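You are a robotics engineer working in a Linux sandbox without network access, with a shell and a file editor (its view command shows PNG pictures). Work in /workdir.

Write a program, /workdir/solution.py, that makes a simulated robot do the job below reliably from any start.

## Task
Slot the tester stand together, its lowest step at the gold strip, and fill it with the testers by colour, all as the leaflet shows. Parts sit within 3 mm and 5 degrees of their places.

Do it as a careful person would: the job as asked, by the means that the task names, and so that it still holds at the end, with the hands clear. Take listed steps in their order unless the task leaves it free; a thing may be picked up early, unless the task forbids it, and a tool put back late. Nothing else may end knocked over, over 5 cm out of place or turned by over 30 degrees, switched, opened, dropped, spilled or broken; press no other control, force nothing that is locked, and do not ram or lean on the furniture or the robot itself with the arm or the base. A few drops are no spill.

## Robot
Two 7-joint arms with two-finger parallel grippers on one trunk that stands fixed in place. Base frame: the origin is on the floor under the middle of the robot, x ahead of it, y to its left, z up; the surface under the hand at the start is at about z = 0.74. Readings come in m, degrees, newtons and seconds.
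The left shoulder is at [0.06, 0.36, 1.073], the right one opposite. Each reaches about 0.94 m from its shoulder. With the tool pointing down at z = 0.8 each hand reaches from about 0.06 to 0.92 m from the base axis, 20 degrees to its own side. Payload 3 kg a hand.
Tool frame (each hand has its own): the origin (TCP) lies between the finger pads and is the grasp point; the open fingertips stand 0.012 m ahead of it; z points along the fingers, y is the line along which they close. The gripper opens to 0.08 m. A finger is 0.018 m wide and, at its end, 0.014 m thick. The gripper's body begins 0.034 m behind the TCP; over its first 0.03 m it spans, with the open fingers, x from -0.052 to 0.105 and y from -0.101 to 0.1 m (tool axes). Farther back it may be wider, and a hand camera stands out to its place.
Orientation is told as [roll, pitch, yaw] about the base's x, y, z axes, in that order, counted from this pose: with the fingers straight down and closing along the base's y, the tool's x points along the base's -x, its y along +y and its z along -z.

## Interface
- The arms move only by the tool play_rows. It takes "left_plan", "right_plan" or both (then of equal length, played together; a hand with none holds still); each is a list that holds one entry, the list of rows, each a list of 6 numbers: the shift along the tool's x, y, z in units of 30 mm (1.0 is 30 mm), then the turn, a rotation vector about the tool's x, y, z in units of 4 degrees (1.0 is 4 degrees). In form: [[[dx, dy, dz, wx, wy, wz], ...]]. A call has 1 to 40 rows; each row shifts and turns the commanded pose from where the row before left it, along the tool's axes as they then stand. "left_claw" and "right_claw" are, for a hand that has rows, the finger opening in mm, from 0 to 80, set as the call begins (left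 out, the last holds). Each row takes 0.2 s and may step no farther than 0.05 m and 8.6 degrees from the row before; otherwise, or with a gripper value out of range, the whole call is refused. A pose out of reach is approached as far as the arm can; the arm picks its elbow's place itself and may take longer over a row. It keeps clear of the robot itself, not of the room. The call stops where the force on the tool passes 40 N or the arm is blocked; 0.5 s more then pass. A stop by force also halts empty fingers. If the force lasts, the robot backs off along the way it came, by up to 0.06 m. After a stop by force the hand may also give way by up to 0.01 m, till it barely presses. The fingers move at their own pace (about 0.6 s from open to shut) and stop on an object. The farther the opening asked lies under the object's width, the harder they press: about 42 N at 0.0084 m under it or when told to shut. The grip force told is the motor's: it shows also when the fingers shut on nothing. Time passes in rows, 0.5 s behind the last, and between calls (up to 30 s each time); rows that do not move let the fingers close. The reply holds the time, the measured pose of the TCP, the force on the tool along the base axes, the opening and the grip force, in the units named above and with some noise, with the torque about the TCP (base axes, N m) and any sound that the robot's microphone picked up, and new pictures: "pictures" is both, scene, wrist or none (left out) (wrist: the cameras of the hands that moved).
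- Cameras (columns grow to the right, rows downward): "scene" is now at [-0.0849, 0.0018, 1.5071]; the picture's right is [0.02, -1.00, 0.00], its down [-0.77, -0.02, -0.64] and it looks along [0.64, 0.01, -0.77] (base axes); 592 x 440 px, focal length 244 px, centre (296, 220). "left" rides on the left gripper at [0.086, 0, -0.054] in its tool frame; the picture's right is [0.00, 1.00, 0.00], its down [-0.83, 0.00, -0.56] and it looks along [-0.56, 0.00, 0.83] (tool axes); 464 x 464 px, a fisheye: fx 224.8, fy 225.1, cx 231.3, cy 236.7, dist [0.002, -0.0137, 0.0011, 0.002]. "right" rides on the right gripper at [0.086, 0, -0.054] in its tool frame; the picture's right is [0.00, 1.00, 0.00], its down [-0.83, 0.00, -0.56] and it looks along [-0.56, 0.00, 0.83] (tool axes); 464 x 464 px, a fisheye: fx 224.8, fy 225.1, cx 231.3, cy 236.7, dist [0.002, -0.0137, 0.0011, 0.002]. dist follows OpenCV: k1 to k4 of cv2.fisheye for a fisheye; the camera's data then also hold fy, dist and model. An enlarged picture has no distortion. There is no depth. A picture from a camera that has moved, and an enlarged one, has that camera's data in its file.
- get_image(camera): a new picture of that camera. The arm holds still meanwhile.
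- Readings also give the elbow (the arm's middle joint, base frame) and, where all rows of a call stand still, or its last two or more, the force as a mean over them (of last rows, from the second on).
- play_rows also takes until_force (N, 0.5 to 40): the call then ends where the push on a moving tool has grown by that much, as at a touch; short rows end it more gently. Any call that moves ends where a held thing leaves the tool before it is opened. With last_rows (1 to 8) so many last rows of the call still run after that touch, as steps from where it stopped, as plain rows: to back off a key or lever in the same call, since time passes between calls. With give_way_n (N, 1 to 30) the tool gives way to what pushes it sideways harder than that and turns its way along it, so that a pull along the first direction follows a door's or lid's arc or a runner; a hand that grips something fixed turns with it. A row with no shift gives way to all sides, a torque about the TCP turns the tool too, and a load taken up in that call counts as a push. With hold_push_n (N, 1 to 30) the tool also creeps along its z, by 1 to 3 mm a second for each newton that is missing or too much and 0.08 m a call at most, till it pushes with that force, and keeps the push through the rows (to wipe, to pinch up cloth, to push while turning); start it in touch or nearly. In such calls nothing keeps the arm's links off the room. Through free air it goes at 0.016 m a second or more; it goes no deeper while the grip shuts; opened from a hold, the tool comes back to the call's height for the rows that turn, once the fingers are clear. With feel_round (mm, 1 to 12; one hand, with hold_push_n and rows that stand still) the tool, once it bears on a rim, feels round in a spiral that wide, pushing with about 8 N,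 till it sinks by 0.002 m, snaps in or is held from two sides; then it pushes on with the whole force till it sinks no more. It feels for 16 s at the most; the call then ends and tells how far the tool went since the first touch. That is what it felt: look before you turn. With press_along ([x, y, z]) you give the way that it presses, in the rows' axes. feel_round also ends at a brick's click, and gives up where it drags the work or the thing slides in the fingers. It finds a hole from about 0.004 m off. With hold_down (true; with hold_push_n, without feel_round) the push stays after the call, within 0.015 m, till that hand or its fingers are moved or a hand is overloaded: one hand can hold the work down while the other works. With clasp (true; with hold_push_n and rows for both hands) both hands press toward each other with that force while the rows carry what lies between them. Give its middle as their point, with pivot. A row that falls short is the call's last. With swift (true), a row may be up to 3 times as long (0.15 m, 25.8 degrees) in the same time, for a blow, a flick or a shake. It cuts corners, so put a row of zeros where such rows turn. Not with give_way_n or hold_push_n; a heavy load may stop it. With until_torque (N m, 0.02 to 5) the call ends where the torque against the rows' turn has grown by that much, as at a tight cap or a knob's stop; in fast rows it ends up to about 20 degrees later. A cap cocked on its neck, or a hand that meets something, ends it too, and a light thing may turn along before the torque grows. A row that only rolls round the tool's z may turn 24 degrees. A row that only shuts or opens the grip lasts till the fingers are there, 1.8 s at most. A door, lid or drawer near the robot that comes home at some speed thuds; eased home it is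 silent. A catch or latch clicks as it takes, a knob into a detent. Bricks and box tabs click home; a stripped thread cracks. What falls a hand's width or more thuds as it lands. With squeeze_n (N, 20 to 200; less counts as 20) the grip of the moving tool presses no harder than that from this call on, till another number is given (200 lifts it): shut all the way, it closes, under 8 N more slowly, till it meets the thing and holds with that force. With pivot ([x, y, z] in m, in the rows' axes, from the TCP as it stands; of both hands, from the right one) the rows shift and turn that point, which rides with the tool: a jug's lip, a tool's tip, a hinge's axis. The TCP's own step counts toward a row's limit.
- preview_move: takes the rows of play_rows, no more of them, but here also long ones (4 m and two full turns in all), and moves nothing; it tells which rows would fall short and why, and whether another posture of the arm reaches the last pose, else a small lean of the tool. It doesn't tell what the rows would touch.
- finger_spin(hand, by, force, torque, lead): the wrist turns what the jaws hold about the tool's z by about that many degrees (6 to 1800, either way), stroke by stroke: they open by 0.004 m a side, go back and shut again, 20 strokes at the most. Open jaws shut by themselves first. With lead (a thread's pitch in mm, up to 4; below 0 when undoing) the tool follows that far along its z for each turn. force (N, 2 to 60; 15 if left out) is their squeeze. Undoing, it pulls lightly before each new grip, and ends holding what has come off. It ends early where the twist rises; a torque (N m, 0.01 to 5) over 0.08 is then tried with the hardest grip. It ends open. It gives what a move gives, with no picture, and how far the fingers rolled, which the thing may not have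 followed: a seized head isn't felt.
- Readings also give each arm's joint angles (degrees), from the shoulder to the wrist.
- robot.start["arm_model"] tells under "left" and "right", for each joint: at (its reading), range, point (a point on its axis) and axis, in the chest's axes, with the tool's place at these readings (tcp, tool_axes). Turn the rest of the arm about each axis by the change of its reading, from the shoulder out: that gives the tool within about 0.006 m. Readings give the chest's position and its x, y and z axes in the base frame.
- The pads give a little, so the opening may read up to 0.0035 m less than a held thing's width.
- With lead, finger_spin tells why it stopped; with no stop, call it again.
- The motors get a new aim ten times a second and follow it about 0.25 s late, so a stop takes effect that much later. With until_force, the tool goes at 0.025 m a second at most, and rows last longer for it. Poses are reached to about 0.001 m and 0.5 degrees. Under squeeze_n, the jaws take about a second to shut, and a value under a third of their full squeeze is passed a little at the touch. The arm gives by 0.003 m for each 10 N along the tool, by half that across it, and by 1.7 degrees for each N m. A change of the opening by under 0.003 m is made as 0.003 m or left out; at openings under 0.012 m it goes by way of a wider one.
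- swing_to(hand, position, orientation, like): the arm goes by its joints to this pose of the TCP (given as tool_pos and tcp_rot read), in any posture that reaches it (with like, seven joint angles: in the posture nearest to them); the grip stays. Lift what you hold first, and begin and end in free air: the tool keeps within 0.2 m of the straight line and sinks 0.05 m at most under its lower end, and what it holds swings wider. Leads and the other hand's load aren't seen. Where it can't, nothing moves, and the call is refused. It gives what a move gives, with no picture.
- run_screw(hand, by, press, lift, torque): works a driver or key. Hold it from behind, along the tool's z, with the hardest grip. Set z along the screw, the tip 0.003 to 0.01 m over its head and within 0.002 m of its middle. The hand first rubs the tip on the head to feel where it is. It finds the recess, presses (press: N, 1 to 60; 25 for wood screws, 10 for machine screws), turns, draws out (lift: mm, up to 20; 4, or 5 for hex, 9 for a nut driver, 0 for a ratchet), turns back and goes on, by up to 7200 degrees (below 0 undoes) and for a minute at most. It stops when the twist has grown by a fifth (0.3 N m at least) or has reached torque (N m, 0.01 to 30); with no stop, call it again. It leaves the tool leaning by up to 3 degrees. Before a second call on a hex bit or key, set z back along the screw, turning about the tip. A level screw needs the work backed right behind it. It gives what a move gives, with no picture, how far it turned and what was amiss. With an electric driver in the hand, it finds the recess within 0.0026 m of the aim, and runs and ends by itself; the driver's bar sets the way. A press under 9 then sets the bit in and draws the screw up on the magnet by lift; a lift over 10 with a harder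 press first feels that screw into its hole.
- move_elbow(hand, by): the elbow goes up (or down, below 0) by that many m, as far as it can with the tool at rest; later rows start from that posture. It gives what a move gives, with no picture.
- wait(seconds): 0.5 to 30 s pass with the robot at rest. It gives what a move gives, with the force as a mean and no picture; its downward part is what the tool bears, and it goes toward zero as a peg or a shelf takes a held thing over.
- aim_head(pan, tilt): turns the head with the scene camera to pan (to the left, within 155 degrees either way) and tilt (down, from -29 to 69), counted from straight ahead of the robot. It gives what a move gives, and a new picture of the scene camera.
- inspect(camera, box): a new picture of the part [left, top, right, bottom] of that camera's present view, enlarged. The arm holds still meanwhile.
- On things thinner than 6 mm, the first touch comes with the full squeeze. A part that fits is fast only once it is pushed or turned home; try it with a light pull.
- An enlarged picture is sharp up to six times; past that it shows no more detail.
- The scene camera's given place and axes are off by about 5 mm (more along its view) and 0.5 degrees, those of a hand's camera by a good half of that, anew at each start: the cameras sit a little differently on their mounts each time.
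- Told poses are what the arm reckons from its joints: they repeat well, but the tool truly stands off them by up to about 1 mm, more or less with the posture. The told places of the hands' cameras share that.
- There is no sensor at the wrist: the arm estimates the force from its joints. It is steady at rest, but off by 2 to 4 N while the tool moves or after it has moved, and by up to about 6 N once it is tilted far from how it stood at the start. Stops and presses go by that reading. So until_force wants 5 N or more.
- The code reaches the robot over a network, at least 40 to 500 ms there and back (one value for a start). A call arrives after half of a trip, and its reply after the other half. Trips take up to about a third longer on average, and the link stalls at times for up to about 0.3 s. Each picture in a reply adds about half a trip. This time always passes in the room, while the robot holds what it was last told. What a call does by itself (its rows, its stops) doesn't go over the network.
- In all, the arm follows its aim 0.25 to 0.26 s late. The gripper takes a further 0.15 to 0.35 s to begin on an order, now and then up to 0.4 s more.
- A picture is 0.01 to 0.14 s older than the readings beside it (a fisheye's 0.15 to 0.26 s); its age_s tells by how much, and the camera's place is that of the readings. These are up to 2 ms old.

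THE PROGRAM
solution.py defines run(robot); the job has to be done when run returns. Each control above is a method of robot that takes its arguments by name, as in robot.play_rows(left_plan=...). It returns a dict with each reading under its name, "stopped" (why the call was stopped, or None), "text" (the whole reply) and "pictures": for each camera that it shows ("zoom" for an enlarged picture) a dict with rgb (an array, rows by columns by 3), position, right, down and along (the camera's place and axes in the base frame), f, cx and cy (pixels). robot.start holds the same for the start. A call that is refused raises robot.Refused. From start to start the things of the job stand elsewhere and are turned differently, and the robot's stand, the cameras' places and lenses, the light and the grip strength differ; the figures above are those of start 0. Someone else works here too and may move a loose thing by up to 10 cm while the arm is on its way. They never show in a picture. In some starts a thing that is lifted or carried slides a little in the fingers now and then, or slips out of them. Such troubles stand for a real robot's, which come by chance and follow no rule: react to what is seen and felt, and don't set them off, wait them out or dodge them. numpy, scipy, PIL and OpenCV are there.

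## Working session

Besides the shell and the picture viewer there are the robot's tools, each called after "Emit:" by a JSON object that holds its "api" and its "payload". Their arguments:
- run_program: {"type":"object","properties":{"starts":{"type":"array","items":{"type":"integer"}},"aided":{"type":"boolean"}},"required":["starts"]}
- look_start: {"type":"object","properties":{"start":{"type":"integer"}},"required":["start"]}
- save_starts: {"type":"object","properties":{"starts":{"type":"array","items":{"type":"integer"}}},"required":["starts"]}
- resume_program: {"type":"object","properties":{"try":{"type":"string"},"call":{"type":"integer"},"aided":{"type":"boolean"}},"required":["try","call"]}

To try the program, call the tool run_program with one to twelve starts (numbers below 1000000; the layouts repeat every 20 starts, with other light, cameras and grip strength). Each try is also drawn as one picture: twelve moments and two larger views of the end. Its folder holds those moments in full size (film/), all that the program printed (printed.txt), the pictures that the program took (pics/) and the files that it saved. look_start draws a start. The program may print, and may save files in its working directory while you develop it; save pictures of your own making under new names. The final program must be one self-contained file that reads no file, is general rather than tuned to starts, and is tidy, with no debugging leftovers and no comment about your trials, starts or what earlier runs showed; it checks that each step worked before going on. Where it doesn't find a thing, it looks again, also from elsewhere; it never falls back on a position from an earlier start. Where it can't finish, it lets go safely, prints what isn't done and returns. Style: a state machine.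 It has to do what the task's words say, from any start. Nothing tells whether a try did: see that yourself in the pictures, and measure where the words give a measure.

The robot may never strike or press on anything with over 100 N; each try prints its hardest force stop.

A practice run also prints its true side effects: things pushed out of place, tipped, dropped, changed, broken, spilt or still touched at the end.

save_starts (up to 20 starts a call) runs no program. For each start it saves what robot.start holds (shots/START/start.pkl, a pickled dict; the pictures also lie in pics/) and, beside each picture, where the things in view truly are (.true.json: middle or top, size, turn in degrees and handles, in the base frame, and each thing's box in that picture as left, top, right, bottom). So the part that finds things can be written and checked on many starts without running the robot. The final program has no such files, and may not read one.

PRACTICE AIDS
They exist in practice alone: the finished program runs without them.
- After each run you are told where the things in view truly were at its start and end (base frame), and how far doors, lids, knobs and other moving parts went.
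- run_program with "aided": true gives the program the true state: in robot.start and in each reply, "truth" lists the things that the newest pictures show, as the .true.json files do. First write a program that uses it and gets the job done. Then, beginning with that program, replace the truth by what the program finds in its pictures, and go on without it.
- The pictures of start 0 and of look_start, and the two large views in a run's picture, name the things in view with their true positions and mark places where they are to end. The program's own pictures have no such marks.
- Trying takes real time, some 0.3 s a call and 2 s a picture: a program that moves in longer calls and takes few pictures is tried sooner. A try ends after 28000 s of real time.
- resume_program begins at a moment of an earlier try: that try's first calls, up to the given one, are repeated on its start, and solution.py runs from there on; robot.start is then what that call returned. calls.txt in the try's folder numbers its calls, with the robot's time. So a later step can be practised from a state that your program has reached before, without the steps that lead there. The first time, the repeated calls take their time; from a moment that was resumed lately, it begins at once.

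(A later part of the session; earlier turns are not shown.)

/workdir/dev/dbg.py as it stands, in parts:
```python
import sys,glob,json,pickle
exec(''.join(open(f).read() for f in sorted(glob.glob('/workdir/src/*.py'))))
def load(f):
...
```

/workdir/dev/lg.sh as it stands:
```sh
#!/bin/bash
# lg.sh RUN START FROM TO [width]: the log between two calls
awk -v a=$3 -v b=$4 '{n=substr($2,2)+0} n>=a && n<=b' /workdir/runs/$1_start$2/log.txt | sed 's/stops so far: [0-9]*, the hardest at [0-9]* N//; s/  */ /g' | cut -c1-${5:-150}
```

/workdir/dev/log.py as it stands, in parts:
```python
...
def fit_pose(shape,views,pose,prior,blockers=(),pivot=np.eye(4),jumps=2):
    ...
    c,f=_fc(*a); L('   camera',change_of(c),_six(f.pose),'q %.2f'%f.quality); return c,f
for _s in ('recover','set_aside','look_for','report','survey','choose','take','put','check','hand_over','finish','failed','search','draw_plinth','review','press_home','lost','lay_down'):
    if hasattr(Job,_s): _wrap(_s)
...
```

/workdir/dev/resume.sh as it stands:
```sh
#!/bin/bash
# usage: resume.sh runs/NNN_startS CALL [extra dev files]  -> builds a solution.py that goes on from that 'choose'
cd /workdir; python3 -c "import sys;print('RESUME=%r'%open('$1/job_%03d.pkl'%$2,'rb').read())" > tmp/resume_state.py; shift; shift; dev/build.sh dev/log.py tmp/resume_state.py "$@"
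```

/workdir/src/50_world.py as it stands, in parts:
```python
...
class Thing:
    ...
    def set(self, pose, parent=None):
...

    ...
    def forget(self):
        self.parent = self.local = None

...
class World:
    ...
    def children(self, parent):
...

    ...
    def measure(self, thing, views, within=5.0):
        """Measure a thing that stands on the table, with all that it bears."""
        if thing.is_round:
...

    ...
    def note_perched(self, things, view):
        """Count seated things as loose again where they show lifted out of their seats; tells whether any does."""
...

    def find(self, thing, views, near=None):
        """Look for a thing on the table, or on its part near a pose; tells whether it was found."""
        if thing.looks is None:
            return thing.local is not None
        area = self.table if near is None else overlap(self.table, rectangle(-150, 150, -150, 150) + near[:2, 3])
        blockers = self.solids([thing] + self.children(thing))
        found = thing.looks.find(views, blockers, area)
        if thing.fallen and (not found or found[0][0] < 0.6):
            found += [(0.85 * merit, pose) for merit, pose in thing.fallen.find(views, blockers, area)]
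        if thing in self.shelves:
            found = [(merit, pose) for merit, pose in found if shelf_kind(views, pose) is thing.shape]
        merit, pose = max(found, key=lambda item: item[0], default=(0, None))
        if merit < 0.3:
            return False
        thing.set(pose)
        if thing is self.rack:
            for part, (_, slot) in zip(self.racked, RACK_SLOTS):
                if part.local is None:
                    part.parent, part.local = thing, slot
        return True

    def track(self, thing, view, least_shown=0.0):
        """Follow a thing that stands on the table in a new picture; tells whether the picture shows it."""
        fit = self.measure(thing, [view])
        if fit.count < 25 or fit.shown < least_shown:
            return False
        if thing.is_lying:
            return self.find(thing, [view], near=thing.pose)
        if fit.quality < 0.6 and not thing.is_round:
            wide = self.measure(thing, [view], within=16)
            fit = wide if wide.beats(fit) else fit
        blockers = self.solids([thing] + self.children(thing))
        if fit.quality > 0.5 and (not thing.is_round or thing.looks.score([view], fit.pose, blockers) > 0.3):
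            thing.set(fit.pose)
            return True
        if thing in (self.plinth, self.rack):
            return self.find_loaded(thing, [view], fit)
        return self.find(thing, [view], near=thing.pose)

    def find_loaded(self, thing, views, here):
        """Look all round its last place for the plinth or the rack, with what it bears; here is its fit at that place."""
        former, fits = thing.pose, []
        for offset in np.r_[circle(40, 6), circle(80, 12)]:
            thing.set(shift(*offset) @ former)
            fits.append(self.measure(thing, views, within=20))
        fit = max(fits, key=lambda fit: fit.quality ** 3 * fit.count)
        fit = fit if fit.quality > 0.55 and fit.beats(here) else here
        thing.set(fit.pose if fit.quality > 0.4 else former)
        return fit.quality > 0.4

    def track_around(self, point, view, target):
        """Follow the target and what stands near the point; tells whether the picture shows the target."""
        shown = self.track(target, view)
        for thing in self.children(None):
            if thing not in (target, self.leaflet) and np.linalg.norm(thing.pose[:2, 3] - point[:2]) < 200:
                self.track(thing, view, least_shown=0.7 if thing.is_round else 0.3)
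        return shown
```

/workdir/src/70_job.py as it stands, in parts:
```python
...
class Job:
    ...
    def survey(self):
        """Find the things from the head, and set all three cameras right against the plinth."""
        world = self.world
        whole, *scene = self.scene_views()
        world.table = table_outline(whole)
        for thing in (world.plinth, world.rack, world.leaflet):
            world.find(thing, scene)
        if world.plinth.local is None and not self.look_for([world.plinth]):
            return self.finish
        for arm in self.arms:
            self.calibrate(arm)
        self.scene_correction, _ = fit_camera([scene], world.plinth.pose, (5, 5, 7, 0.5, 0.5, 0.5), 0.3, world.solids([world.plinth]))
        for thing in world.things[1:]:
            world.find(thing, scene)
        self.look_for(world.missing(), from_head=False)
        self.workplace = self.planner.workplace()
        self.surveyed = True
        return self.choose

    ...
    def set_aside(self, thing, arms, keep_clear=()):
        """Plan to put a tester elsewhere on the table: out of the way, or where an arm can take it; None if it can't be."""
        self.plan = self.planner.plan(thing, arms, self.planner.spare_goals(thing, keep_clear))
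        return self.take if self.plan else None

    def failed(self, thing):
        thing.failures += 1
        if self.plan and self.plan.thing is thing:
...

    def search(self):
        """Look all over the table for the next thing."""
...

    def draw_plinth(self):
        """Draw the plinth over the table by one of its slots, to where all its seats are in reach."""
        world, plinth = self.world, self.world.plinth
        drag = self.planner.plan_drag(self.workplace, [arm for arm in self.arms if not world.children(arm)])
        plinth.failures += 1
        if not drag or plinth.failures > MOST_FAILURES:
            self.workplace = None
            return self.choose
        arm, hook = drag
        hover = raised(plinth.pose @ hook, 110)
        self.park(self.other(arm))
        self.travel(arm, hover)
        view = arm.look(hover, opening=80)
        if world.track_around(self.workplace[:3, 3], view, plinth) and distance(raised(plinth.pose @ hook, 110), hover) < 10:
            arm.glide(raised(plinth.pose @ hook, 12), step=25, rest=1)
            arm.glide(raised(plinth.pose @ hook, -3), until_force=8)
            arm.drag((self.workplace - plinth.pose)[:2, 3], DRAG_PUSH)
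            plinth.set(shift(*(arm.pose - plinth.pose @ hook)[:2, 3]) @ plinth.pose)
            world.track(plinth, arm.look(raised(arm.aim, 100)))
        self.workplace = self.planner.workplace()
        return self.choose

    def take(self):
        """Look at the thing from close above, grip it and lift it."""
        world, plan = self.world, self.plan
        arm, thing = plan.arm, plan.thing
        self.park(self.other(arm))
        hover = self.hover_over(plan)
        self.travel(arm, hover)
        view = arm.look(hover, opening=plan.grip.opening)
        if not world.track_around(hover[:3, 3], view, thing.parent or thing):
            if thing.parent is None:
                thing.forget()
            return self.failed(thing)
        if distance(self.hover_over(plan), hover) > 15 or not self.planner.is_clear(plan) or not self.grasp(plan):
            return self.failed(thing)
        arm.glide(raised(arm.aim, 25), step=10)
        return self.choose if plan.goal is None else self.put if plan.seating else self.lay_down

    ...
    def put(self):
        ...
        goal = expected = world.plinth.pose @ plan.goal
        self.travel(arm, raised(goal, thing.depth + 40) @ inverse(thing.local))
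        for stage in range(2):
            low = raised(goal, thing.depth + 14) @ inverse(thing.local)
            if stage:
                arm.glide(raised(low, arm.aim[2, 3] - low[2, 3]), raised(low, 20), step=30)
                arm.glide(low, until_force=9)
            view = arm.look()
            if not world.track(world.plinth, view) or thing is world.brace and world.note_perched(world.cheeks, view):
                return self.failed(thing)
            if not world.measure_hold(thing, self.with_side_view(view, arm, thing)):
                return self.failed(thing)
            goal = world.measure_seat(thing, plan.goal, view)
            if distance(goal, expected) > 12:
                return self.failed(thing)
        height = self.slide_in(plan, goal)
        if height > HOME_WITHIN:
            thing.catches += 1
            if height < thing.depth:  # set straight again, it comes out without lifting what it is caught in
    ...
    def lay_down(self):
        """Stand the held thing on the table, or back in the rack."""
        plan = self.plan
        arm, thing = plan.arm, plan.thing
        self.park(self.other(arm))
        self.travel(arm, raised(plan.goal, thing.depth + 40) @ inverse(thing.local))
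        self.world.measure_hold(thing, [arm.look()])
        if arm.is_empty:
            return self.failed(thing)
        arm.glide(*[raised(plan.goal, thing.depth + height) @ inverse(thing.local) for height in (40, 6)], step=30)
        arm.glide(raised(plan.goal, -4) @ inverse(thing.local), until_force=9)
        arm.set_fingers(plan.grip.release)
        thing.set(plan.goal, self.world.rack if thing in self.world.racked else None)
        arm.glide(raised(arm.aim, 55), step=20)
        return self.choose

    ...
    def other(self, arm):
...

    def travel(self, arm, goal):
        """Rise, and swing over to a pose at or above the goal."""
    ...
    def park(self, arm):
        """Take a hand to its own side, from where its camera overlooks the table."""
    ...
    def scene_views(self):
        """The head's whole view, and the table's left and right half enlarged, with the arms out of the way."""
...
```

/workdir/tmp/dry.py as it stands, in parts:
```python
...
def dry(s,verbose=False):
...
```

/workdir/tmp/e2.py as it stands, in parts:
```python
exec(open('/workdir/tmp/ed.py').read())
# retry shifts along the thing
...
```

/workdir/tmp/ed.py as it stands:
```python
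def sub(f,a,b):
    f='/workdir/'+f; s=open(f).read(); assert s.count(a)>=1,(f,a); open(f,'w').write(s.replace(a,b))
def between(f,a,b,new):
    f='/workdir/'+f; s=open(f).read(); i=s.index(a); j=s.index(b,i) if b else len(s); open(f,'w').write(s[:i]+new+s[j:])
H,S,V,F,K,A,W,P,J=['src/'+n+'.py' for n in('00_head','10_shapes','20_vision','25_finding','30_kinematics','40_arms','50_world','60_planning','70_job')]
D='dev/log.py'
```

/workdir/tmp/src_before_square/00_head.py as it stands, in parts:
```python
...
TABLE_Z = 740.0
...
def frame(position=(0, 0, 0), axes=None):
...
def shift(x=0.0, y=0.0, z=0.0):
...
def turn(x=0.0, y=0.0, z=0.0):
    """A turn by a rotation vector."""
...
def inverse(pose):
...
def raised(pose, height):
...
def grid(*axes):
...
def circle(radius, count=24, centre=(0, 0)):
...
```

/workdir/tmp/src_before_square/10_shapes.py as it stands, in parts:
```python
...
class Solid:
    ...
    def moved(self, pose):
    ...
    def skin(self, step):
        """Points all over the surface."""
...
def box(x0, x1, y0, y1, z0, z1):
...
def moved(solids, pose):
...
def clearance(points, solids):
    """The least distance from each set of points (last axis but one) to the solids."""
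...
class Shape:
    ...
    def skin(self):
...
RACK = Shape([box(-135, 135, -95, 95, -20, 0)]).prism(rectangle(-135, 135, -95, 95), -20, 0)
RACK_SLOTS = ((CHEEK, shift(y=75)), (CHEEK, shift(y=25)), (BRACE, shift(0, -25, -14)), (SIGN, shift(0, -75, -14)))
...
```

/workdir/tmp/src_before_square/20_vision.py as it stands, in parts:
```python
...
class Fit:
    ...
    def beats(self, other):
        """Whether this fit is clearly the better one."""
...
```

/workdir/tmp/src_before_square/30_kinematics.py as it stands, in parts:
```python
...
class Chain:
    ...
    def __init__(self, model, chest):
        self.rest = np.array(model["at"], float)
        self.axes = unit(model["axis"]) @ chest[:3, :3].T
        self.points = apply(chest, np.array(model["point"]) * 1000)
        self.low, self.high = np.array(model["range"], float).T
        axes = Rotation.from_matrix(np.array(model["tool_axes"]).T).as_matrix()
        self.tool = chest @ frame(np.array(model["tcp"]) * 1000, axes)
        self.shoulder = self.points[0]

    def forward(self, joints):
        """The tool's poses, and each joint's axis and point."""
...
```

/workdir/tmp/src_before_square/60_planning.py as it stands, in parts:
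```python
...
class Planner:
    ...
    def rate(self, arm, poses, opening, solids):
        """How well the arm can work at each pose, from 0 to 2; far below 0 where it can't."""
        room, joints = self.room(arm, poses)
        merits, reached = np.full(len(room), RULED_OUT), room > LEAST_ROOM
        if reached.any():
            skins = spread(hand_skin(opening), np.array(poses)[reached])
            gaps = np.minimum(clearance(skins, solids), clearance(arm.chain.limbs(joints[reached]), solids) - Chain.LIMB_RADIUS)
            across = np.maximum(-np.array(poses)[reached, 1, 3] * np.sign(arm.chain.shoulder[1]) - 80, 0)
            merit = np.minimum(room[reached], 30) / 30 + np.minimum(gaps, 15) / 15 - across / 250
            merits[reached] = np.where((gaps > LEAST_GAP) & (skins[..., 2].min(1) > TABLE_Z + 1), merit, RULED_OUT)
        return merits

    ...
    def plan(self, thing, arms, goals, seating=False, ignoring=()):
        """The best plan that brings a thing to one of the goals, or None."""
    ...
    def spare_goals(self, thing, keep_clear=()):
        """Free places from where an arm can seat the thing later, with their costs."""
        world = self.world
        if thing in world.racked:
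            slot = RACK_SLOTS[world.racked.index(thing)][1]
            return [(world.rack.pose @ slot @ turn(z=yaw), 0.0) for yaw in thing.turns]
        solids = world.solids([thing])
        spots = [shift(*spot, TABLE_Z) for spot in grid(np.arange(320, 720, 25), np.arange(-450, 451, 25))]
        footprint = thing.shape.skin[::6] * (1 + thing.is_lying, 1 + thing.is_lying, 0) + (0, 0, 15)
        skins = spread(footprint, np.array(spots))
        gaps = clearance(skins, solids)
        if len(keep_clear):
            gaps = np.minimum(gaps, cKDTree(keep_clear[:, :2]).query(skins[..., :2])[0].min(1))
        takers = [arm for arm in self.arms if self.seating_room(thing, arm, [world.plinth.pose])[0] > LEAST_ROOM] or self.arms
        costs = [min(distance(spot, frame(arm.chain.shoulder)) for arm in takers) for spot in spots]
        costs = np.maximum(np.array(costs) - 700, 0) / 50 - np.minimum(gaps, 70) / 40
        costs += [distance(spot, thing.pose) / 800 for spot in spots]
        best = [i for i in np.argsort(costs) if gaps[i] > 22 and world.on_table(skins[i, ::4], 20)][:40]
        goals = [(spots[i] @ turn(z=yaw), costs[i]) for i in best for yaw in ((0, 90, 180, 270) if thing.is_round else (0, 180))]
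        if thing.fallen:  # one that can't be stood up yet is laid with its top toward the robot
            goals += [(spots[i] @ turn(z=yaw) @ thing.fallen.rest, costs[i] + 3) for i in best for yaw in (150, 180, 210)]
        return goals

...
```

```bash
cd /workdir && python3 - <<'E'
exec(open('/workdir/tmp/ed.py').read())
between(W,'''    def find_loaded(self''','''    def track_around''','''    def find_loaded(self, thing, views, here):
        """Look all round its last place for the plinth or the rack, with what it bears; here is its fit at that place."""
        former, fits = thing.pose, []
        by_colour = thing.looks.find(views, self.solids([thing] + self.children(thing)), self.table)
        for start in [shift(*offset) @ former for offset in np.r_[circle(40, 6), circle(80, 12)]] + [pose for _, pose in by_colour]:
            thing.set(start)
            fits.append(self.measure(thing, views, within=20))
        fit = max(fits, key=lambda fit: fit.quality ** 3 * fit.count)
        fit = fit if fit.quality > 0.55 and fit.beats(here) else here
        thing.set(fit.pose if fit.quality > 0.4 else former)
        return fit.quality > 0.4

''')
sub(J,'''        if not world.track_around(hover[:3, 3], view, thing.parent or thing):
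            if thing.parent is None:
                thing.forget()
            return self.failed(thing)
''','''        if not world.track_around(hover[:3, 3], view, thing.parent or thing):
            if thing.parent is world.rack:
                return self.relocate
            thing.forget()
            return self.failed(thing)
''')
sub(J,'''            if not world.track(world.plinth, view) or thing is world.brace and world.note_perched(world.cheeks, view):
                return self.failed(thing)
''','''            if not world.track(world.plinth, view):
                return self.relocate
            if thing is world.brace and world.note_perched(world.cheeks, view):
                return self.failed(thing)
''')
sub(J,'''    def draw_plinth(self):
''','''    def relocate(self):
        """The plinth or the rack doesn't show where it was: look for both from the head."""
        world, views = self.world, self.scene_views()[1:]
        for base in (world.plinth, world.rack):
            world.find_loaded(base, views, world.measure(base, views))
        return self.failed(self.plan.thing)

    def draw_plinth(self):
''')
sub(D,"'press_home','lost'","'relocate','lost'")
# table places for racked boards, as the last resort
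sub(P,'''        world = self.world
        if thing in world.racked:
            slot = RACK_SLOTS[world.racked.index(thing)][1]
            return [(world.rack.pose @ slot @ turn(z=yaw), 0.0) for yaw in thing.turns]
        solids = world.solids([thing])
        spots = [shift(*spot, TABLE_Z) for spot in grid(np.arange(320, 720, 25), np.arange(-450, 451, 25))]
''','''        world, foot = self.world, thing.shape.skin[:, 2].min()
        solids = world.solids([thing])
        spots = [shift(*spot, TABLE_Z) for spot in grid(np.arange(320, 720, 25), np.arange(-450, 451, 25))]
''')
sub(P,'''        goals = [(spots[i] @ turn(z=yaw), costs[i]) for i in best for yaw in ((0, 90, 180, 270) if thing.is_round else (0, 180))]
''','''        yaws = (0, 90, 180, 270) if thing.is_round else (0, 180)
        goals = [(raised(spots[i], -foot) @ turn(z=yaw), costs[i]) for i in best for yaw in yaws]
        if thing in world.racked:  # a board stands safest in its own slot
            slot = world.rack.pose @ RACK_SLOTS[world.racked.index(thing)][1]
            goals += [(slot @ turn(z=yaw), -10.0) for yaw in thing.turns]
''')
sub(J,'''        thing.set(plan.goal, self.world.rack if thing in self.world.racked else None)
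''','''        thing.set(plan.goal, rack if clearance(plan.goal[None, :3, 3], moved(RACK.solids, rack.pose)) < 1 else None)
''')
sub(J,'''        plan = self.plan
        arm, thing = plan.arm, plan.thing
        self.park(self.other(arm))
        self.travel(arm, raised(plan.goal, thing.depth + 40) @ inverse(thing.local))
''','''        plan, rack = self.plan, self.world.rack
        arm, thing = plan.arm, plan.thing
        self.park(self.other(arm))
        self.travel(arm, raised(plan.goal, thing.depth + 40) @ inverse(thing.local))
''')
# keep clear of the other arm's shoulder
sub(K,'''        self.shoulder = self.points[0]
''','''        self.shoulder = self.points[0]
        self.upper_arm = box(-110, 110, -90, 90, -90, 340).moved(frame(self.shoulder))  # the room it takes up at rest
''')
sub(P,'''        if reached.any():
            skins =''','''        if reached.any():
            solids = solids + [other.chain.upper_arm for other in self.arms if other is not arm]
            skins =''')
E
grep -n "rack" src/70_job.py src/60_planning.py | cut -c1-170; cat tmp/dry.py | head -70
```

```text
src/70_job.py:44:        for thing in (world.plinth, world.rack, world.leaflet):
src/70_job.py:75:        if thing is world.brace and sign.parent is world.rack:
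src/70_job.py:133:        """The plinth or the rack doesn't show where it was: look for both from the head."""
src/70_job.py:135:        for base in (world.plinth, world.rack):
src/70_job.py:152:        if world.track_around(self.workplace[:3, 3], view, plinth) and distance(raised(plinth.pose @ hook, 110), hover) < 10:
src/70_job.py:157:            world.track(plinth, arm.look(raised(arm.aim, 100)))
src/70_job.py:169:        if not world.track_around(hover[:3, 3], view, thing.parent or thing):
src/70_job.py:170:            if thing.parent is world.rack:
src/70_job.py:215:            if not world.track(world.plinth, view):
src/70_job.py:241:            world.track(world.plinth, view)
src/70_job.py:252:        """Stand the held thing on the table, or back in the rack."""
src/70_job.py:253:        plan, rack = self.plan, self.world.rack
src/70_job.py:263:        thing.set(plan.goal, rack if clearance(plan.goal[None, :3, 3], moved(RACK.solids, rack.pose)) < 1 else None)
src/70_job.py:372:        if thing not in self.world.racked:
src/60_planning.py:131:        if thing in world.racked:  # a board stands safest in its own slot
src/60_planning.py:132:            slot = world.rack.pose @ RACK_SLOTS[world.racked.index(thing)][1]
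# plan-level dry run on the 20 layouts
exec(open('/workdir/dev/dbg.py').read())
import time
np.set_printoptions(precision=0,suppress=True,linewidth=200)
class R:
    class Refused(Exception): pass
def dry(s,verbose=False):
    r=R(); r.start=pickle.load(open(f'/workdir/shots/{s}/start.pkl','rb'))
    J=Job(r); W=J.world; T=truth(s)
    W.plinth.set(T['plinth']); W.plinth.local[2,3]=766
    rk=T['cheek1']@shift(y=-75); rk[2,3]=760; W.rack.set(rk)
    for part,(_,slot) in zip([*W.cheeks,W.brace,W.sign],RACK_SLOTS): part.parent,part.local=W.rack,slot
    sc=[View(r.start['pictures']['scene'])]
    W.table=table_outline(sc[0])
    W.shelves[0].set(T['pshelf']); W.shelves[1].set(T['bshelf'])
    for t in W.testers:
        n=t.name.split()[0]
        if n in T: t.set(shift(*T[n][:3,3]))
    W.find(W.leaflet,sc)
    for t in W.missing():
        if not W.find(t,sc):
            if t.is_round:
                for y in (-480,480,-540,540,-400,400):
                    if clearance(np.array([[450.,y,770]]),W.solids())>45: t.set(shift(450,y,740)); break
            elif t is not W.leaflet: t.set(shift(y=-82 if T['bshelf'][1,3]<T['pshelf'][1,3] else 82)@T['bshelf'])
    if verbose: print([(t.name,t.pose[:2,3],round(yaw_of(t.pose))) for t in W.shelves+[W.leaflet] if t.local is not None])
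    t0=time.time(); J.workplace=J.planner.workplace(); out=['%d plinth %s %.0f'%(s,W.plinth.pose[:2,3],yaw_of(W.plinth.pose)),'table x0 %.0f'%W.table[:,0].min(),'wp %s %.1fs'%(None if J.workplace is None else J.workplace[:2,3],time.time()-t0)]
    held={}
    for k in range(60):
        st=J.choose(); n=st.__name__; p=J.plan
        if n in('take','put','lay_down'):
            if p.goal is None: p.thing.parent=p.arm; p.thing.local=inverse(p.grip.tool); p.arm.link.reply=dict(p.arm.link.reply,**{p.arm.side+'_tool_pos':[.36,.6*(1 if p.arm.side=='left' else -1),1.13]}); out.append('hold'+p.arm.side[0])
            elif p.seating: p.thing.parent,p.thing.local=W.plinth,p.goal; gi=[i for i,g in enumerate(p.thing.grips) if g is p.grip][0]; out.append(p.thing.name[:3]+p.arm.side[0].upper()+(str(gi) if gi else ''))
            else: p.thing.set(p.goal,W.rack if p.thing in W.racked else None); out.append('ASIDE(%s%s%s)'%(p.thing.name[:3],p.arm.side[0].upper(),p.goal[:2,3]))
        elif n=='hand_over':
            a=J.other(W.sign.parent); W.sign.parent=a; a.link.reply=dict(a.link.reply,**{a.side+'_tool_pos':[.36,.6*(1 if a.side=='left' else -1),1.13]}); out.append('HO')
        elif n=='draw_plinth':
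            d=J.planner.plan_drag(J.workplace,J.arms); out.append('DRAG(%s)'%(d and (d[0].side,d[1][:2,3]),)); W.plinth.set(J.workplace); J.workplace=None
        elif n=='choose': out.append('?')
        else: out.append(n+str([t.name for t in W.waiting()][:1])); break
    print(' '.join(out),'%.0fs'%(time.time()-t0),flush=True)
for s in map(int,sys.argv[1:]): dry(s)
```

```bash
cd /workdir && python3 - <<'E'
import glob,re,collections
tot=collections.Counter()
for d in sorted(glob.glob('runs/0*')):
    try: log=open(d+'/log.txt').read().split('\n')
    except: continue
    cur=None; ev=[]; tk=0
    for l in log:
        m=re.search(r'STATE (take|put) (\w+ \w+)',l)
        if m:
            cur=m.group(2)
            if m.group(1)=='take': tot[cur.split()[1]]+=1
        if re.search(r'left the|leaves|thud|slipped',l): ev.append('%s:%s OUT[%s]'%(l.split()[1],cur,' '.join(l.split()[2:5])))
        m=re.search(r'SLID (\w+ \w+) \[(.*)\]',l)
        if m:
            v=[float(x) for x in m.group(2).split()]
            if max(map(abs,v[:3]))>5: ev.append('%s:%s slid %.0f'%(l.split()[1],m.group(1),max(map(abs,v[:3]))))
    if ev: print(d[5:],'; '.join(ev)[:260])
print(tot)
E
```

```text
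016_start84 #31:left cheek slid 10; #32:left cheek slid 13; #61:header sign OUT[play_ r 4]
016_start85 #265:orange dropper OUT[play_ r 4]; #369:white pot OUT[play_ l 4]
019_start100 #65:header sign slid 7; #104:header sign slid 8; #120:pot shelf OUT[play_ l 4]; #181:header sign slid 8; #184:header sign slid 13
019_start109 #227:header sign slid 12; #243:pink spray slid 20
021_start85 #351:yellow pot OUT[play_ l 4]
022_start112 #142:pot shelf OUT[play_ l 3]; #404:green pot OUT[play_ r 4]
022_start113 #282:teal spray slid 20; #317:brown dropper slid 23
022_start114 #364:white pot OUT[play_ r 3]; #376:white pot OUT[play_ l 3]
022_start116 #167:cross brace slid 7
022_start118 #354:yellow pot OUT[play_ l 3]
022_start129 #365:red dropper slid 24
Counter({'spray': 138, 'dropper': 109, 'pot': 101, 'shelf': 98, 'cheek': 73, 'sign': 33, 'brace': 30})
```

```bash
cd /workdir && dev/lg.sh 016 84 24 34 210 | grep -vE "LOOK" | cut -c1-200; echo ...;  dev/lg.sh 016 84 55 66 260 | grep -vE "LOOK|fit "; cat runs/016_start84/printed.txt | tail -5; echo; dev/lg.sh 019 100 58 66 210 | grep -vE "LOOK"
```

```text
 58.2 #24 play_ r 3 {'right_claw': 26.0} [ 654.7 -266.8 884.9] [ 0.1 -20. -1.7] F [0.5 0.6 0.7] gap 25.6 
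 58.2 #24 fit group19 pr 5.0 d [1.2 1.3 0. 0. 0. 0. ] q 0.84 703
 59.5 #25 play_ r 2 [ 655.2 -265.3 871.9] [ 0.1 -20. -1.6] F [0. 1.9 0.2] gap 25.6 
 61.6 #26 play_ r 1 {'until_force': 10} [ 655.4 -265.3 836.1] [ 0.1 -20. -1.7] F [1.4 1.1 0.1] gap 25.6 
 62.9 #27 play_ r 1 {'right_claw': 0.0} [ 655.4 -265.2 836.2] [ 0.1 -20. -1.6] F [1.5 1.1 0.2] gap 8.9 
 64.2 #28 play_ r 3 [ 655.7 -265.4 861.3] [ 0.1 -20. -1.7] F [ 0.9 0.2 -0.3] gap 8.5 
 64.2 #28 STATE put left cheek right turn 0 grip [0] seating True
 65.4 #29 play_ r 2 [ 656. -265.5 910.8] [ 0.1 -19.9 -1.7] F [-0.5 0.4 -2. ] gap 8.4 
 67.1 #30 swing r 0 [615.2 38.4 910.2] [ 0.1 -19.7 3.4] F [ 0.9 -0.8 -1. ] gap 8.4 
 68.1 #31 play_ r 2 [615. 38.6 911. ] [ 0.2 -19.8 3.4] F [ 0.9 -1.4 -0.1] gap 8.4 
 68.1 #31 fit CHEEK pr 1.2 d [-1.5 0.6 0.8 0.6 -0.7 0.3] q 0.30 132
 68.1 #31 fit CHEEK pr 5 d [-4.7 0.3 9.7 0.4 -9.4 -0.2] q 0.44 167
 68.1 #31 fit CHEEK pr 10 d [-6.7 -0. 19.8 0.1 -5.3 -0.1] q 0.46 171
 68.1 #31 SLID left cheek [-4.7 0.3 9.7 0.4 -9.4 -0.2]
 68.1 #31 fit group1 pr 5.0 d [-0.3 -1.2 -0. 0. 0. -0. ] q 0.98 227
 68.1 #31 fit group1 pr 1.2 d [ 0. 0.2 -0.2 0. 0. -0. ] q 0.98 228
 70.3 #32 play_ r 6 [607.1 39.3 884.9] [ 0.8 -11.2 3.6] F [-2.7 -0.4 11.2] gap 8.4 
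 70.3 #32 fit CHEEK pr 1.2 d [0.9 0.2 0.5 0.5 0.1 0.3] q 0.44 170
 70.3 #32 fit CHEEK pr 5 d [ 8.5 0.1 2.7 0.2 -1.2 0.3] q 0.47 168
 70.3 #32 fit CHEEK pr 10 d [12.7 -0. 9.1 0. 8.5 0.5] q 0.91 173
 70.3 #32 SLID left cheek [12.7 -0. 9.1 0. 8.5 0.5]
 70.3 #32 fit group1 pr 5.0 d [ 0.1 0.2 -0. 0. -0. -0. ] q 0.97 348
 70.3 #32 fit group1 pr 1.2 d [ 0. 0. -0. 0. -0. 0.] q 0.97 348
 72.0 #33 play_ r 3 [613.2 36.7 884.3] [ 0. -22.4 3.8] F [-0.5 0.5 -2.7] gap 8.4 
 73.9 #34 play_ r 4 {'until_force': 9} [616. 39.5 864.7] [ 0.8 -19.3 4. ] F [-0.2 0.6 4.5] gap 8.4 
...
108.2 #55 swing r 0 [ 573.2 -411.9 910.9] [ 0.1 -20.1 -1.7] F [ 1.1 -0.4 -2.4] gap 16.9 
110.2 #56 play_ r 3 {'right_claw': 24.0} [ 572.8 -412.8 886.3] [ 0.1 -20.1 -1.7] F [ 1.3 0.2 -0.7] gap 23.9 
111.5 #57 play_ r 2 [ 573.9 -414.4 879.9] [ 0.1 -20.1 -1.7] F [-0.1 0.5 0.8] gap 23.9 
113.6 #58 play_ r 1 {'until_force': 10} [ 574.3 -414.3 844.1] [ 0.1 -20.1 -1.7] F [1.5 1.1 0.8] gap 23.9 
114.9 #59 play_ r 1 {'right_claw': 0.0} [ 574.3 -413.9 844.2] [ 0.2 -20.1 -1.6] F [0.9 1.7 0.4] gap 5.9 
116.2 #60 play_ r 3 [ 574.2 -413.9 868.8] [ 0.1 -20. -1.7] F [-0.1 -0.6 -0.1] gap 5.9 
116.2 #60 STATE choose
116.2 #60 STATE hand_over
118.0 #61 play_ r 4 [ 574.2 -414.3 1005.4] [ 0.1 -20.1 -1.7] F [-0.6 0.8 0.5] gap 0.0 STOP the held thing left the tool 
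118.0 #61 STATE recover
118.0 #61 STATE choose
118.0 #61 STATE take cross brace right turn 0 grip [0] seating True
119.8 #62 swing r 0 [ 580.9 -364.8 859.8] [-0.1 0. -1.5] F [ 0.2 -0.6 0. ] gap 0.0 
121.5 #63 play_ r 3 {'right_claw': 24.0} [ 580.7 -364.7 859.8] [-0.1 0. -1.5] F [ 0.1 -0.4 0.1] gap 24.0 
121.5 #63 find pink spray False near
121.5 #63 find red dropper False near
123.2 #64 play_ r 3 [ 579.2 -363.9 815.5] [-0.1 0. -1.5] F [ 0. 0.9 -0.3] gap 24.0 
125.3 #65 play_ r 1 {'until_force': 10} [ 579.5 -363.5 778.8] [-0.1 0. -1.5] F [ 1. -0.9 1.8] gap 24.0 
126.6 #66 play_ r 1 {'right_claw': 0.0} [ 579.5 -363.5 778.9] [-0.1 0. -1.5] F [ 1. -0.9 1.9] gap 5.8 
Not done: header sign, pink spray, purple spray, teal spray, black spray, brown dropper, red dropper, orange dropper, blue dropper, white pot, yellow pot, green pot

107.0 #58 play_ r 3 {'right_claw': 24.0} [ 688.3 -341.7 885.7] [ -0.3 -20. 179.4] F [ 1.2 -1.6 0.3] gap 23.7 
107.0 #58 fit group3 pr 5.0 d [ 0.6 0.2 0. 0. -0. 0.1] q 0.75 601
107.0 #58 fit SPRAY pr 5.0 d [-0.4 0.2 -0. -0. -0. 0. ] q 0.74 164
108.4 #59 play_ r 2 [ 689.3 -341.8 871.6] [ -0.2 -20. 179.4] F [ 0.8 -1.1 1.5] gap 23.7 
110.4 #60 play_ r 1 {'until_force': 10} [ 689.3 -342. 835.2] [ -0.2 -20. 179.4] F [-0.2 -0.6 1.4] gap 23.7 
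111.6 #61 play_ r 1 {'right_claw': 0.0} [ 688.5 -341.8 835.3] [ -0.2 -20. 179.5] F [ 0.1 -0.6 1.3] gap 5.7 
112.8 #62 play_ r 3 [ 688.9 -341.3 859.7] [ -0.1 -19.9 179.4] F [ 0.5 -1.5 -0.1] gap 5.7 
112.8 #62 STATE choose
112.8 #62 STATE hand_over
114.6 #63 play_ r 3 [ 688.8 -341.4 985. ] [ -0.1 -19.8 179.4] F [ 0.4 -0.7 1.2] gap 5.5 
117.8 #64 swing r 0 [ 469.6 -54.3 1049.2] [ -0.2 -20. 90.2] F [ 2.1 -0.3 0.2] gap 5.5 
119.0 #65 play_ r 3 [ 469.8 -54.4 1049.1] [ -0.1 -20. 90.3] F [ 1.8 -0.2 0.1] gap 5.5 
119.0 #65 fit SIGN pr 1.2 d [-2.1 0. 0.5 0.3 -0.3 0.1] q 0.31 65
119.0 #65 fit SIGN pr 5 d [ 4.7 -0.9 -8.6 -0.5 -2.3 -0.3] q 0.69 63
119.0 #65 fit SIGN pr 5 d [ 0.5 0.5 5. -0.1 -0.1 -0.2] q 0.79 107
119.0 #65 fit SIGN pr 10 d [ 3.8 0.6 16.9 -0.1 0.8 -0.3] q 0.32 99
119.0 #65 SLID header sign [ 6.7 -0.9 -2.9 -0.5 -2.3 -0.3]
122.1 #66 swing l 0 [ 469.5 65.2 1164.7] [ -0.6 -17.5 -89.2] F [-1.9 -0.2 2.8] gap 80.0 
```

View /workdir/runs/016_start84/film.png

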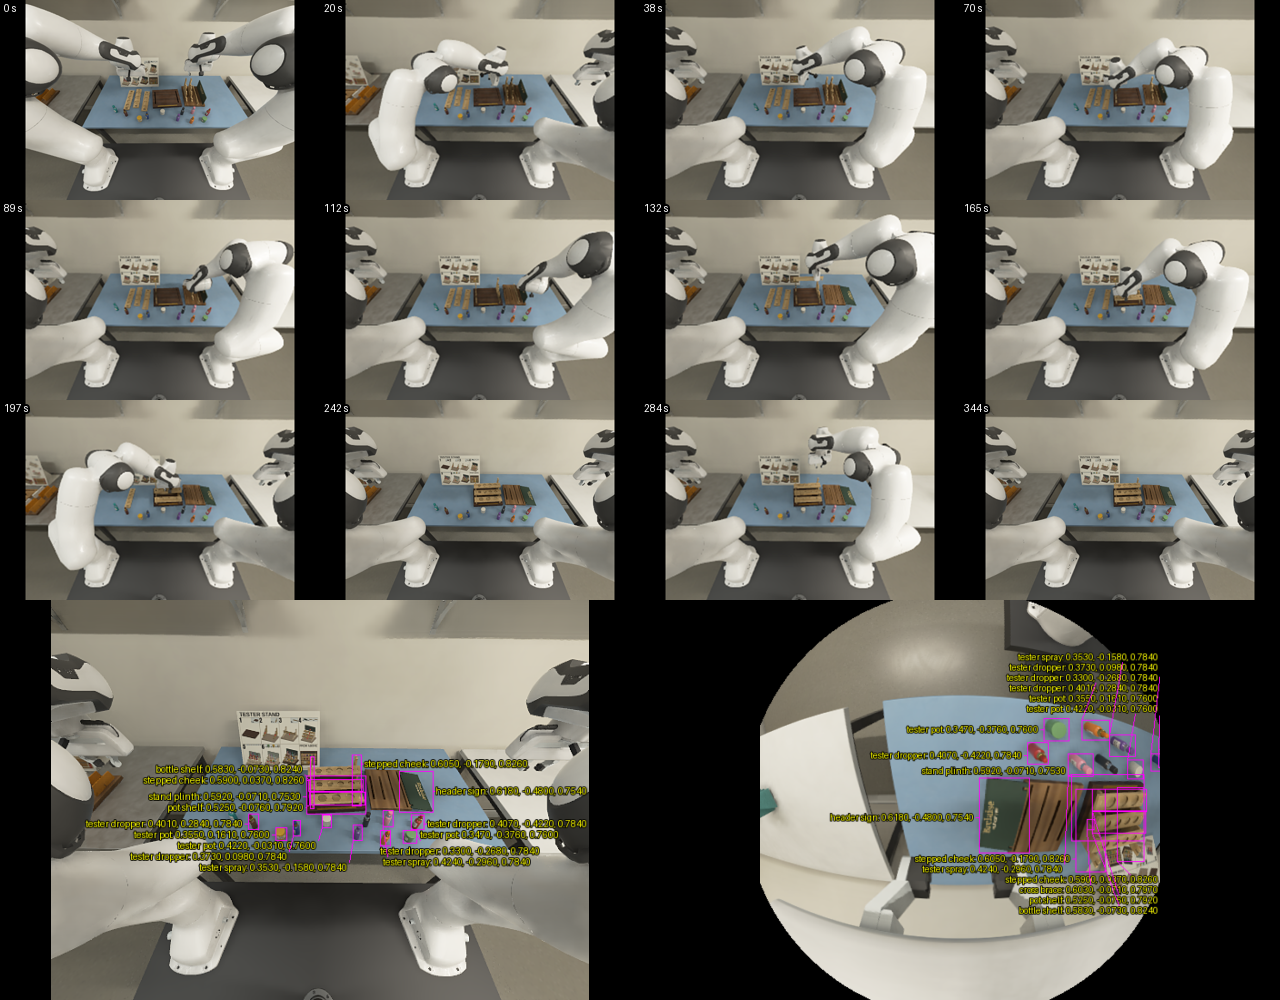

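```bash
cd /workdir && python3 - <<'E'
exec(open('/workdir/tmp/ed.py').read())
sub('tmp/dry.py',"W.rack if p.thing in W.racked else None","W.rack if p.thing in W.racked else None")
sub('tmp/dry.py',"p.thing.local=inverse(p.grip.tool);","p.thing.local=inverse(p.grip.tool); p.thing.grip=p.grip;")
E
(timeout 560 python3 tmp/dry.py 0 1 2 3 4 5 6 7 8 9 > tmp/dry_a.txt 2>&1 &) ; timeout 560 python3 tmp/dry.py 10 11 12 13 14 15 16 17 18 19 > tmp/dry_b.txt 2>&1; sleep 15; cut -c1-330 tmp/dry_a.txt tmp/dry_b.txt
```

```text
0 plinth [588. -25.] -7 table x0 296 wp None 1.2s lefR rigR1 holdr HO croR HO potL1 midL topL heaR pinR purR teaR blaR broL redR oraR bluR2 whiR yelR greR1 finish[] 6s
1 plinth [722. 112.] -92 table x0 392 wp [662. 112.] 2.3s ASIDE(whiR[445. 100.]) DRAG(('left', array([-107.,  -18.]))) lefL rigR1 holdr HO croR HO potL midL2 topL heaR pinL1 purR teaL ? ? ? ? ? ? ? ? ? ? ? ? broL redL oraR bluL whiL yelL greR finish[] 18s
2 plinth [591.  16.] -101 table x0 288 wp None 1.1s lefR rigR1 holdr HO croR HO potL1 midL topL heaR pinL1 purR teaL blaR broL redR oraL bluL whiR yelR greR finish[] 6s
3 plinth [606.  54.] 82 table x0 296 wp None 1.1s lefR rigR1 holdr croL potL midL1 ? ? ? ? ? ? ? ? ? ? ? ? finish['top shelf'] 9s
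4 plinth [592. -71.] -86 table x0 296 wp None 1.1s lefR rigR1 holdr HO croR potR midR1 HO topL heaR pinR1 purL teaL ? ? ? ? ? ? ? ? ? ? ? ? broL redR oraR bluR whiL yelR greR finish[] 14s
5 plinth [597.   9.] -97 table x0 296 wp None 1.0s lefR rigR1 holdr HO croR HO potL midL topL heaR pinL1 purL teaR blaL broL redR oraL bluL whiR yelL greR finish[] 6s
6 plinth [676. -70.] -176 table x0 284 wp [656. -50.] 2.2s DRAG(('left', array([-107.,  -18.]))) lefR rigR4 holdr HO croR HO potL1 midL topL heaR pinL1 purL teaL blaL broL redR oraL bluL whiL yelL greL finish[] 7s
7 plinth [738.  64.] -105 table x0 444 wp [698.  24.] 2.1s ASIDE(blaR[ 570. -350.]) DRAG(('left', array([107., -18.]))) lefR3 rigR1 holdr HO croR HO potL midL topL2 heaR pinL1 purL teaL blaR broL redR oraL bluR whiR yelL greR finish[] 10s
8 plinth [613. -32.] -84 table x0 284 wp None 1.6s lefR rigR1 holdr HO croR potR midR1 HO topL heaR pinL1 purR teaL blaL broL redR oraL bluR whiR yelR greR finish[] 6s
9 plinth [808.  91.] -180 table x0 392 wp [728. 131.] 3.2s ASIDE(oraL[495. 325.]) DRAG(('right', array([110., -18.]))) lefL rigL2 holdr HO croR HO potL1 midL topL heaR pinL1 purL ASIDE(teaR[ 445. -100.]) teaL blaL broL redL oraL bluL whiL yelL greL finish[] 14s
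10 plinth [689. -13.] 91 table x0 100 wp [609. -13.] 2.5s DRAG(('left', array([110.,  28.]))) lefR rigR1 holdr HO croR HO potL1 midL topL heaR pinL1 purR teaL blaL broR redL oraL bluR whiR yelL greL finish[] 8s
11 plinth [571.  74.] -91 table x0 280 wp None 1.1s lefL rigR1 holdr croL potL midL topL heaR pinL1 purR1 teaL blaR broL redR oraR bluL whiR yelL greR finish[] 5s
12 plinth [711. -55.] -94 table x0 396 wp [691. -55.] 2.2s DRAG(('left', array([-107.,  -18.]))) lefR rigR1 holdr HO croR HO potL midL topL1 heaR pinL1 purR teaL blaR broL redR oraL bluR whiR yelL greR finish[] 8s
13 plinth [710. -75.] -81 table x0 396 wp [690. -75.] 2.1s DRAG(('left', array([-110.,  -18.]))) lefR rigR1 holdr HO croR HO potL midL topL1 heaR pinR1 purR teaL1 blaR broL redR oraL bluR whiR yelR greR finish[] 8s
14 plinth [649. -38.] -92 table x0 340 wp None 1.1s lefR rigR1 holdr HO croR potR HO midL topL heaR pinL purR teaL1 blaL1 broL redR oraL bluR whiL yelR greR finish[] 7s
15 plinth [504. -80.] 2 table x0 192 wp None 1.0s lefR rigR1 holdr HO croR potR1 midR2 HO topL heaR pinR purL1 teaR blaR broR redR oraR bluR whiL1 yelR greR finish[] 6s
16 plinth [768.  37.] -180 table x0 404 wp [688.  37.] 2.2s ASIDE(purR[ 470. -100.]) ASIDE(pinL[470.  75.]) DRAG(('left', array([-107.,  -18.]))) lefL rigR4 holdr HO croR HO potL midL topL heaR pinL1 purL teaL ? ? ? ? ? ? ? ? ? ? ? ? broL redR oraL1 bluL ASIDE(whiR[445. -50.]) whiL yelL greL finish[] 27s
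17 plinth [503. -39.] -94 table x0 196 wp None 1.1s lefR rigR1 holdr HO croR potR midR1 HO topL heaR pinL1 purR1 teaL blaR broR redR1 oraL1 bluL whiL yelR greR finish[] 6s
18 plinth [611.  53.] -91 table x0 300 wp None 1.0s lefR rigR1 holdr croL potL midL topL heaR pinL1 purR teaL1 blaL broL redR oraL bluL whiL yelL greR finish[] 6s
19 plinth [615. -19.] -174 table x0 296 wp None 1.1s lefR rigR4 holdr HO croR HO potL1 midL topL heaR pinL1 purL1 teaL blaR broL redL oraL1 bluL whiL yelL greL finish[] 6s
```

```bash
cd /workdir && sed 's#/workdir/src/\*.py#/workdir/tmp/src_before_square/*.py#' dev/dbg.py > tmp/dbg_old.py && sed 's#/workdir/dev/dbg.py#/workdir/tmp/dbg_old.py#' tmp/dry.py > tmp/dry_old.py && (python3 tmp/dry_old.py 1 3 > tmp/dry_a.txt 2>&1 &) ; python3 tmp/dry_old.py 4 16 12 13; sleep 3; cat tmp/dry_a.txt; grep -h "workplace" runs/022_start11[23]/log.txt
```

```text
4 plinth [592. -71.] -86 table x0 296 wp None 1.2s lefR rigR1 holdr HO croR potR midR1 HO topL heaR pinR1 purL teaL ? ? ? ? ? ? ? ? ? ? ? ? broL redR oraR bluR whiL yelR greR finish[] 14s
16 plinth [768.  37.] -180 table x0 404 wp [688.  37.] 2.3s ASIDE(purR[ 470. -100.]) ASIDE(pinL[470.  75.]) DRAG(('left', array([-107.,  -18.]))) lefL rigR4 holdr HO croR HO potL midL topL heaR pinL1 purL teaL ? ? ? ? ? ? ? ? ? ? ? ? broL redR oraL1 bluL ASIDE(whiR[445. -50.]) whiL yelL greL finish[] 27s
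12 plinth [711. -55.] -94 table x0 396 wp [691. -55.] 2.1s DRAG(('left', array([-107.,  -18.]))) lefR rigR1 holdr HO croR HO potL midL topL1 heaR pinL1 purR teaL blaR broL redR oraL bluR whiR yelL greR finish[] 7s
13 plinth [710. -75.] -81 table x0 396 wp [690. -75.] 2.0s DRAG(('left', array([-110.,  -18.]))) lefR rigR1 holdr HO croR HO potL midL topL1 heaR pinR1 purR teaL1 blaR broL redR oraL bluR whiR yelR greR finish[] 7s
1 plinth [722. 112.] -92 table x0 392 wp [662. 112.] 2.1s ASIDE(whiR[445. 100.]) DRAG(('left', array([-107.,  -18.]))) lefL rigR1 holdr HO croR HO potL midL2 topL heaR pinL1 purR teaL ? ? ? ? ? ? ? ? ? ? ? ? broL redL oraR bluL whiL yelL greR finish[] 18s
3 plinth [606.  54.] 82 table x0 296 wp None 1.1s lefR rigR1 holdr croL potL midL1 ? ? ? ? ? ? ? ? ? ? ? ? finish['top shelf'] 8s
 57.6 #23 workplace None
 47.1 #21 workplace [689.8 -74.6 766.  -81.3]
```

```bash
cd /workdir && python3 - <<'E'
exec(open('/workdir/tmp/ed.py').read())
sub(W,'''        if thing.looks is None:
            return thing.local is not None
        area =''','''        if thing in self.racked:
            return thing.local is not None or self.find_in_slot(thing, views)
        area =''')
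sub(W,'''    def track(self, thing, view, least_shown=0.0):
''','''    def find_in_slot(self, thing, views):
        """See whether a board that left the fingers has dropped back into the rack."""
        if self.rack.local is not None:
            slot = self.rack.pose @ RACK_SLOTS[self.racked.index(thing)][1]
            fit = fit_pose(thing.shape, views, slot, (8, 1.5, 4, 2, 2, 0.5), self.solids())
            if fit.quality > 0.55:
                thing.set(fit.pose, self.rack)
        return thing.local is not None

    def track(self, thing, view, least_shown=0.0):
''')
E
cat dev/parts_only.py; dev/resume.sh runs/022_start120 91 dev/parts_only.py
```

```text
_waiting=World.waiting
def waiting(self):
    w=_waiting(self)
    return w if (w and not w[0].is_round) else []
World.waiting=waiting
2003 solution.py
```

Emit:
{"api": "resume_program", "payload": {"try": "022_start120", "call": 91}}

```text
start 120: the program ran to its end; ended at 355 s after 117 calls; force stops 0; side effects: none; picture: runs/023_start120/film.png
truly, at the start (base frame, m): stand plinth middle [0.588, -0.025, 0.753], turned -7.0 degrees; stepped cheek middle [0.635, -0.192, 0.82], turned 0.0 degrees; stepped cheek middle [0.635, -0.242, 0.82], turned 0.0 degrees; cross brace middle [0.634, -0.292, 0.766], turned 0.0 degrees; header sign middle [0.634, -0.342, 0.801], turned 0.0 degrees; tester pot middle [0.379, -0.222, 0.76], turned 20.0 degrees; tester pot middle [0.343, 0.102, 0.76], turned 78.0 degrees; tester pot middle [0.343, -0.374, 0.76], turned -153.0 degrees; pot shelf middle [0.561, 0.3, 0.746], turned 3.0 degrees; tester dropper middle [0.481, 0.5, 0.784], turned 134.0 degrees; tester dropper middle [0.405, -0.32, 0.784], turned -160.0 degrees; tester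 dropper middle [0.408, 0.093, 0.784], turned 99.0 degrees; tester dropper middle [0.409, -0.04, 0.784], turned -175.0 degrees; bottle shelf middle [0.566, 0.216, 0.746], turned 0.0 degrees; tester spray middle [0.394, 0.018, 0.784], turned -60.0 degrees; tester spray middle [0.588, -0.447, 0.784], turned 37.0 degrees
truly, at the end (base frame, m): stand plinth middle [0.588, -0.025, 0.753], turned -7.0 degrees; stepped cheek middle [0.482, -0.007, 0.826], turned 83.0 degrees; stepped cheek middle [0.696, -0.034, 0.826], turned 83.0 degrees; cross brace middle [0.59, -0.015, 0.797], turned -7.0 degrees; header sign middle [0.6, 0.066, 0.92], turned 173.0 degrees; tester pot middle [0.379, -0.222, 0.76], turned 20.0 degrees; tester pot middle [0.343, 0.102, 0.76], turned 78.0 degrees; tester pot middle [0.343, -0.374, 0.76], turned -153.0 degrees; pot shelf middle [0.58, -0.093, 0.792], turned -7.0 degrees; tester dropper middle [0.481, 0.5, 0.784], turned 134.0 degrees; tester dropper middle [0.405, -0.32, 0.784], turned -160.0 degrees; tester dropper middle [0.408, 0.093, 0.784], turned 99.0 degrees; tester dropper middle [0.409, -0.04, 0.784], turned -175.0 degrees; bottle shelf middle [0.594, 0.022, 0.856], turned -7.0 degrees; tester spray middle [0.394, 0.018, 0.784], turned -60.0 degrees; tester spray middle [0.588, -0.447, 0.784], turned 37.0 degrees
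Not done: pink spray, purple spray, teal spray, black spray, brown dropper, red dropper, orange dropper, blue dropper, white pot, yellow pot, green pot
```

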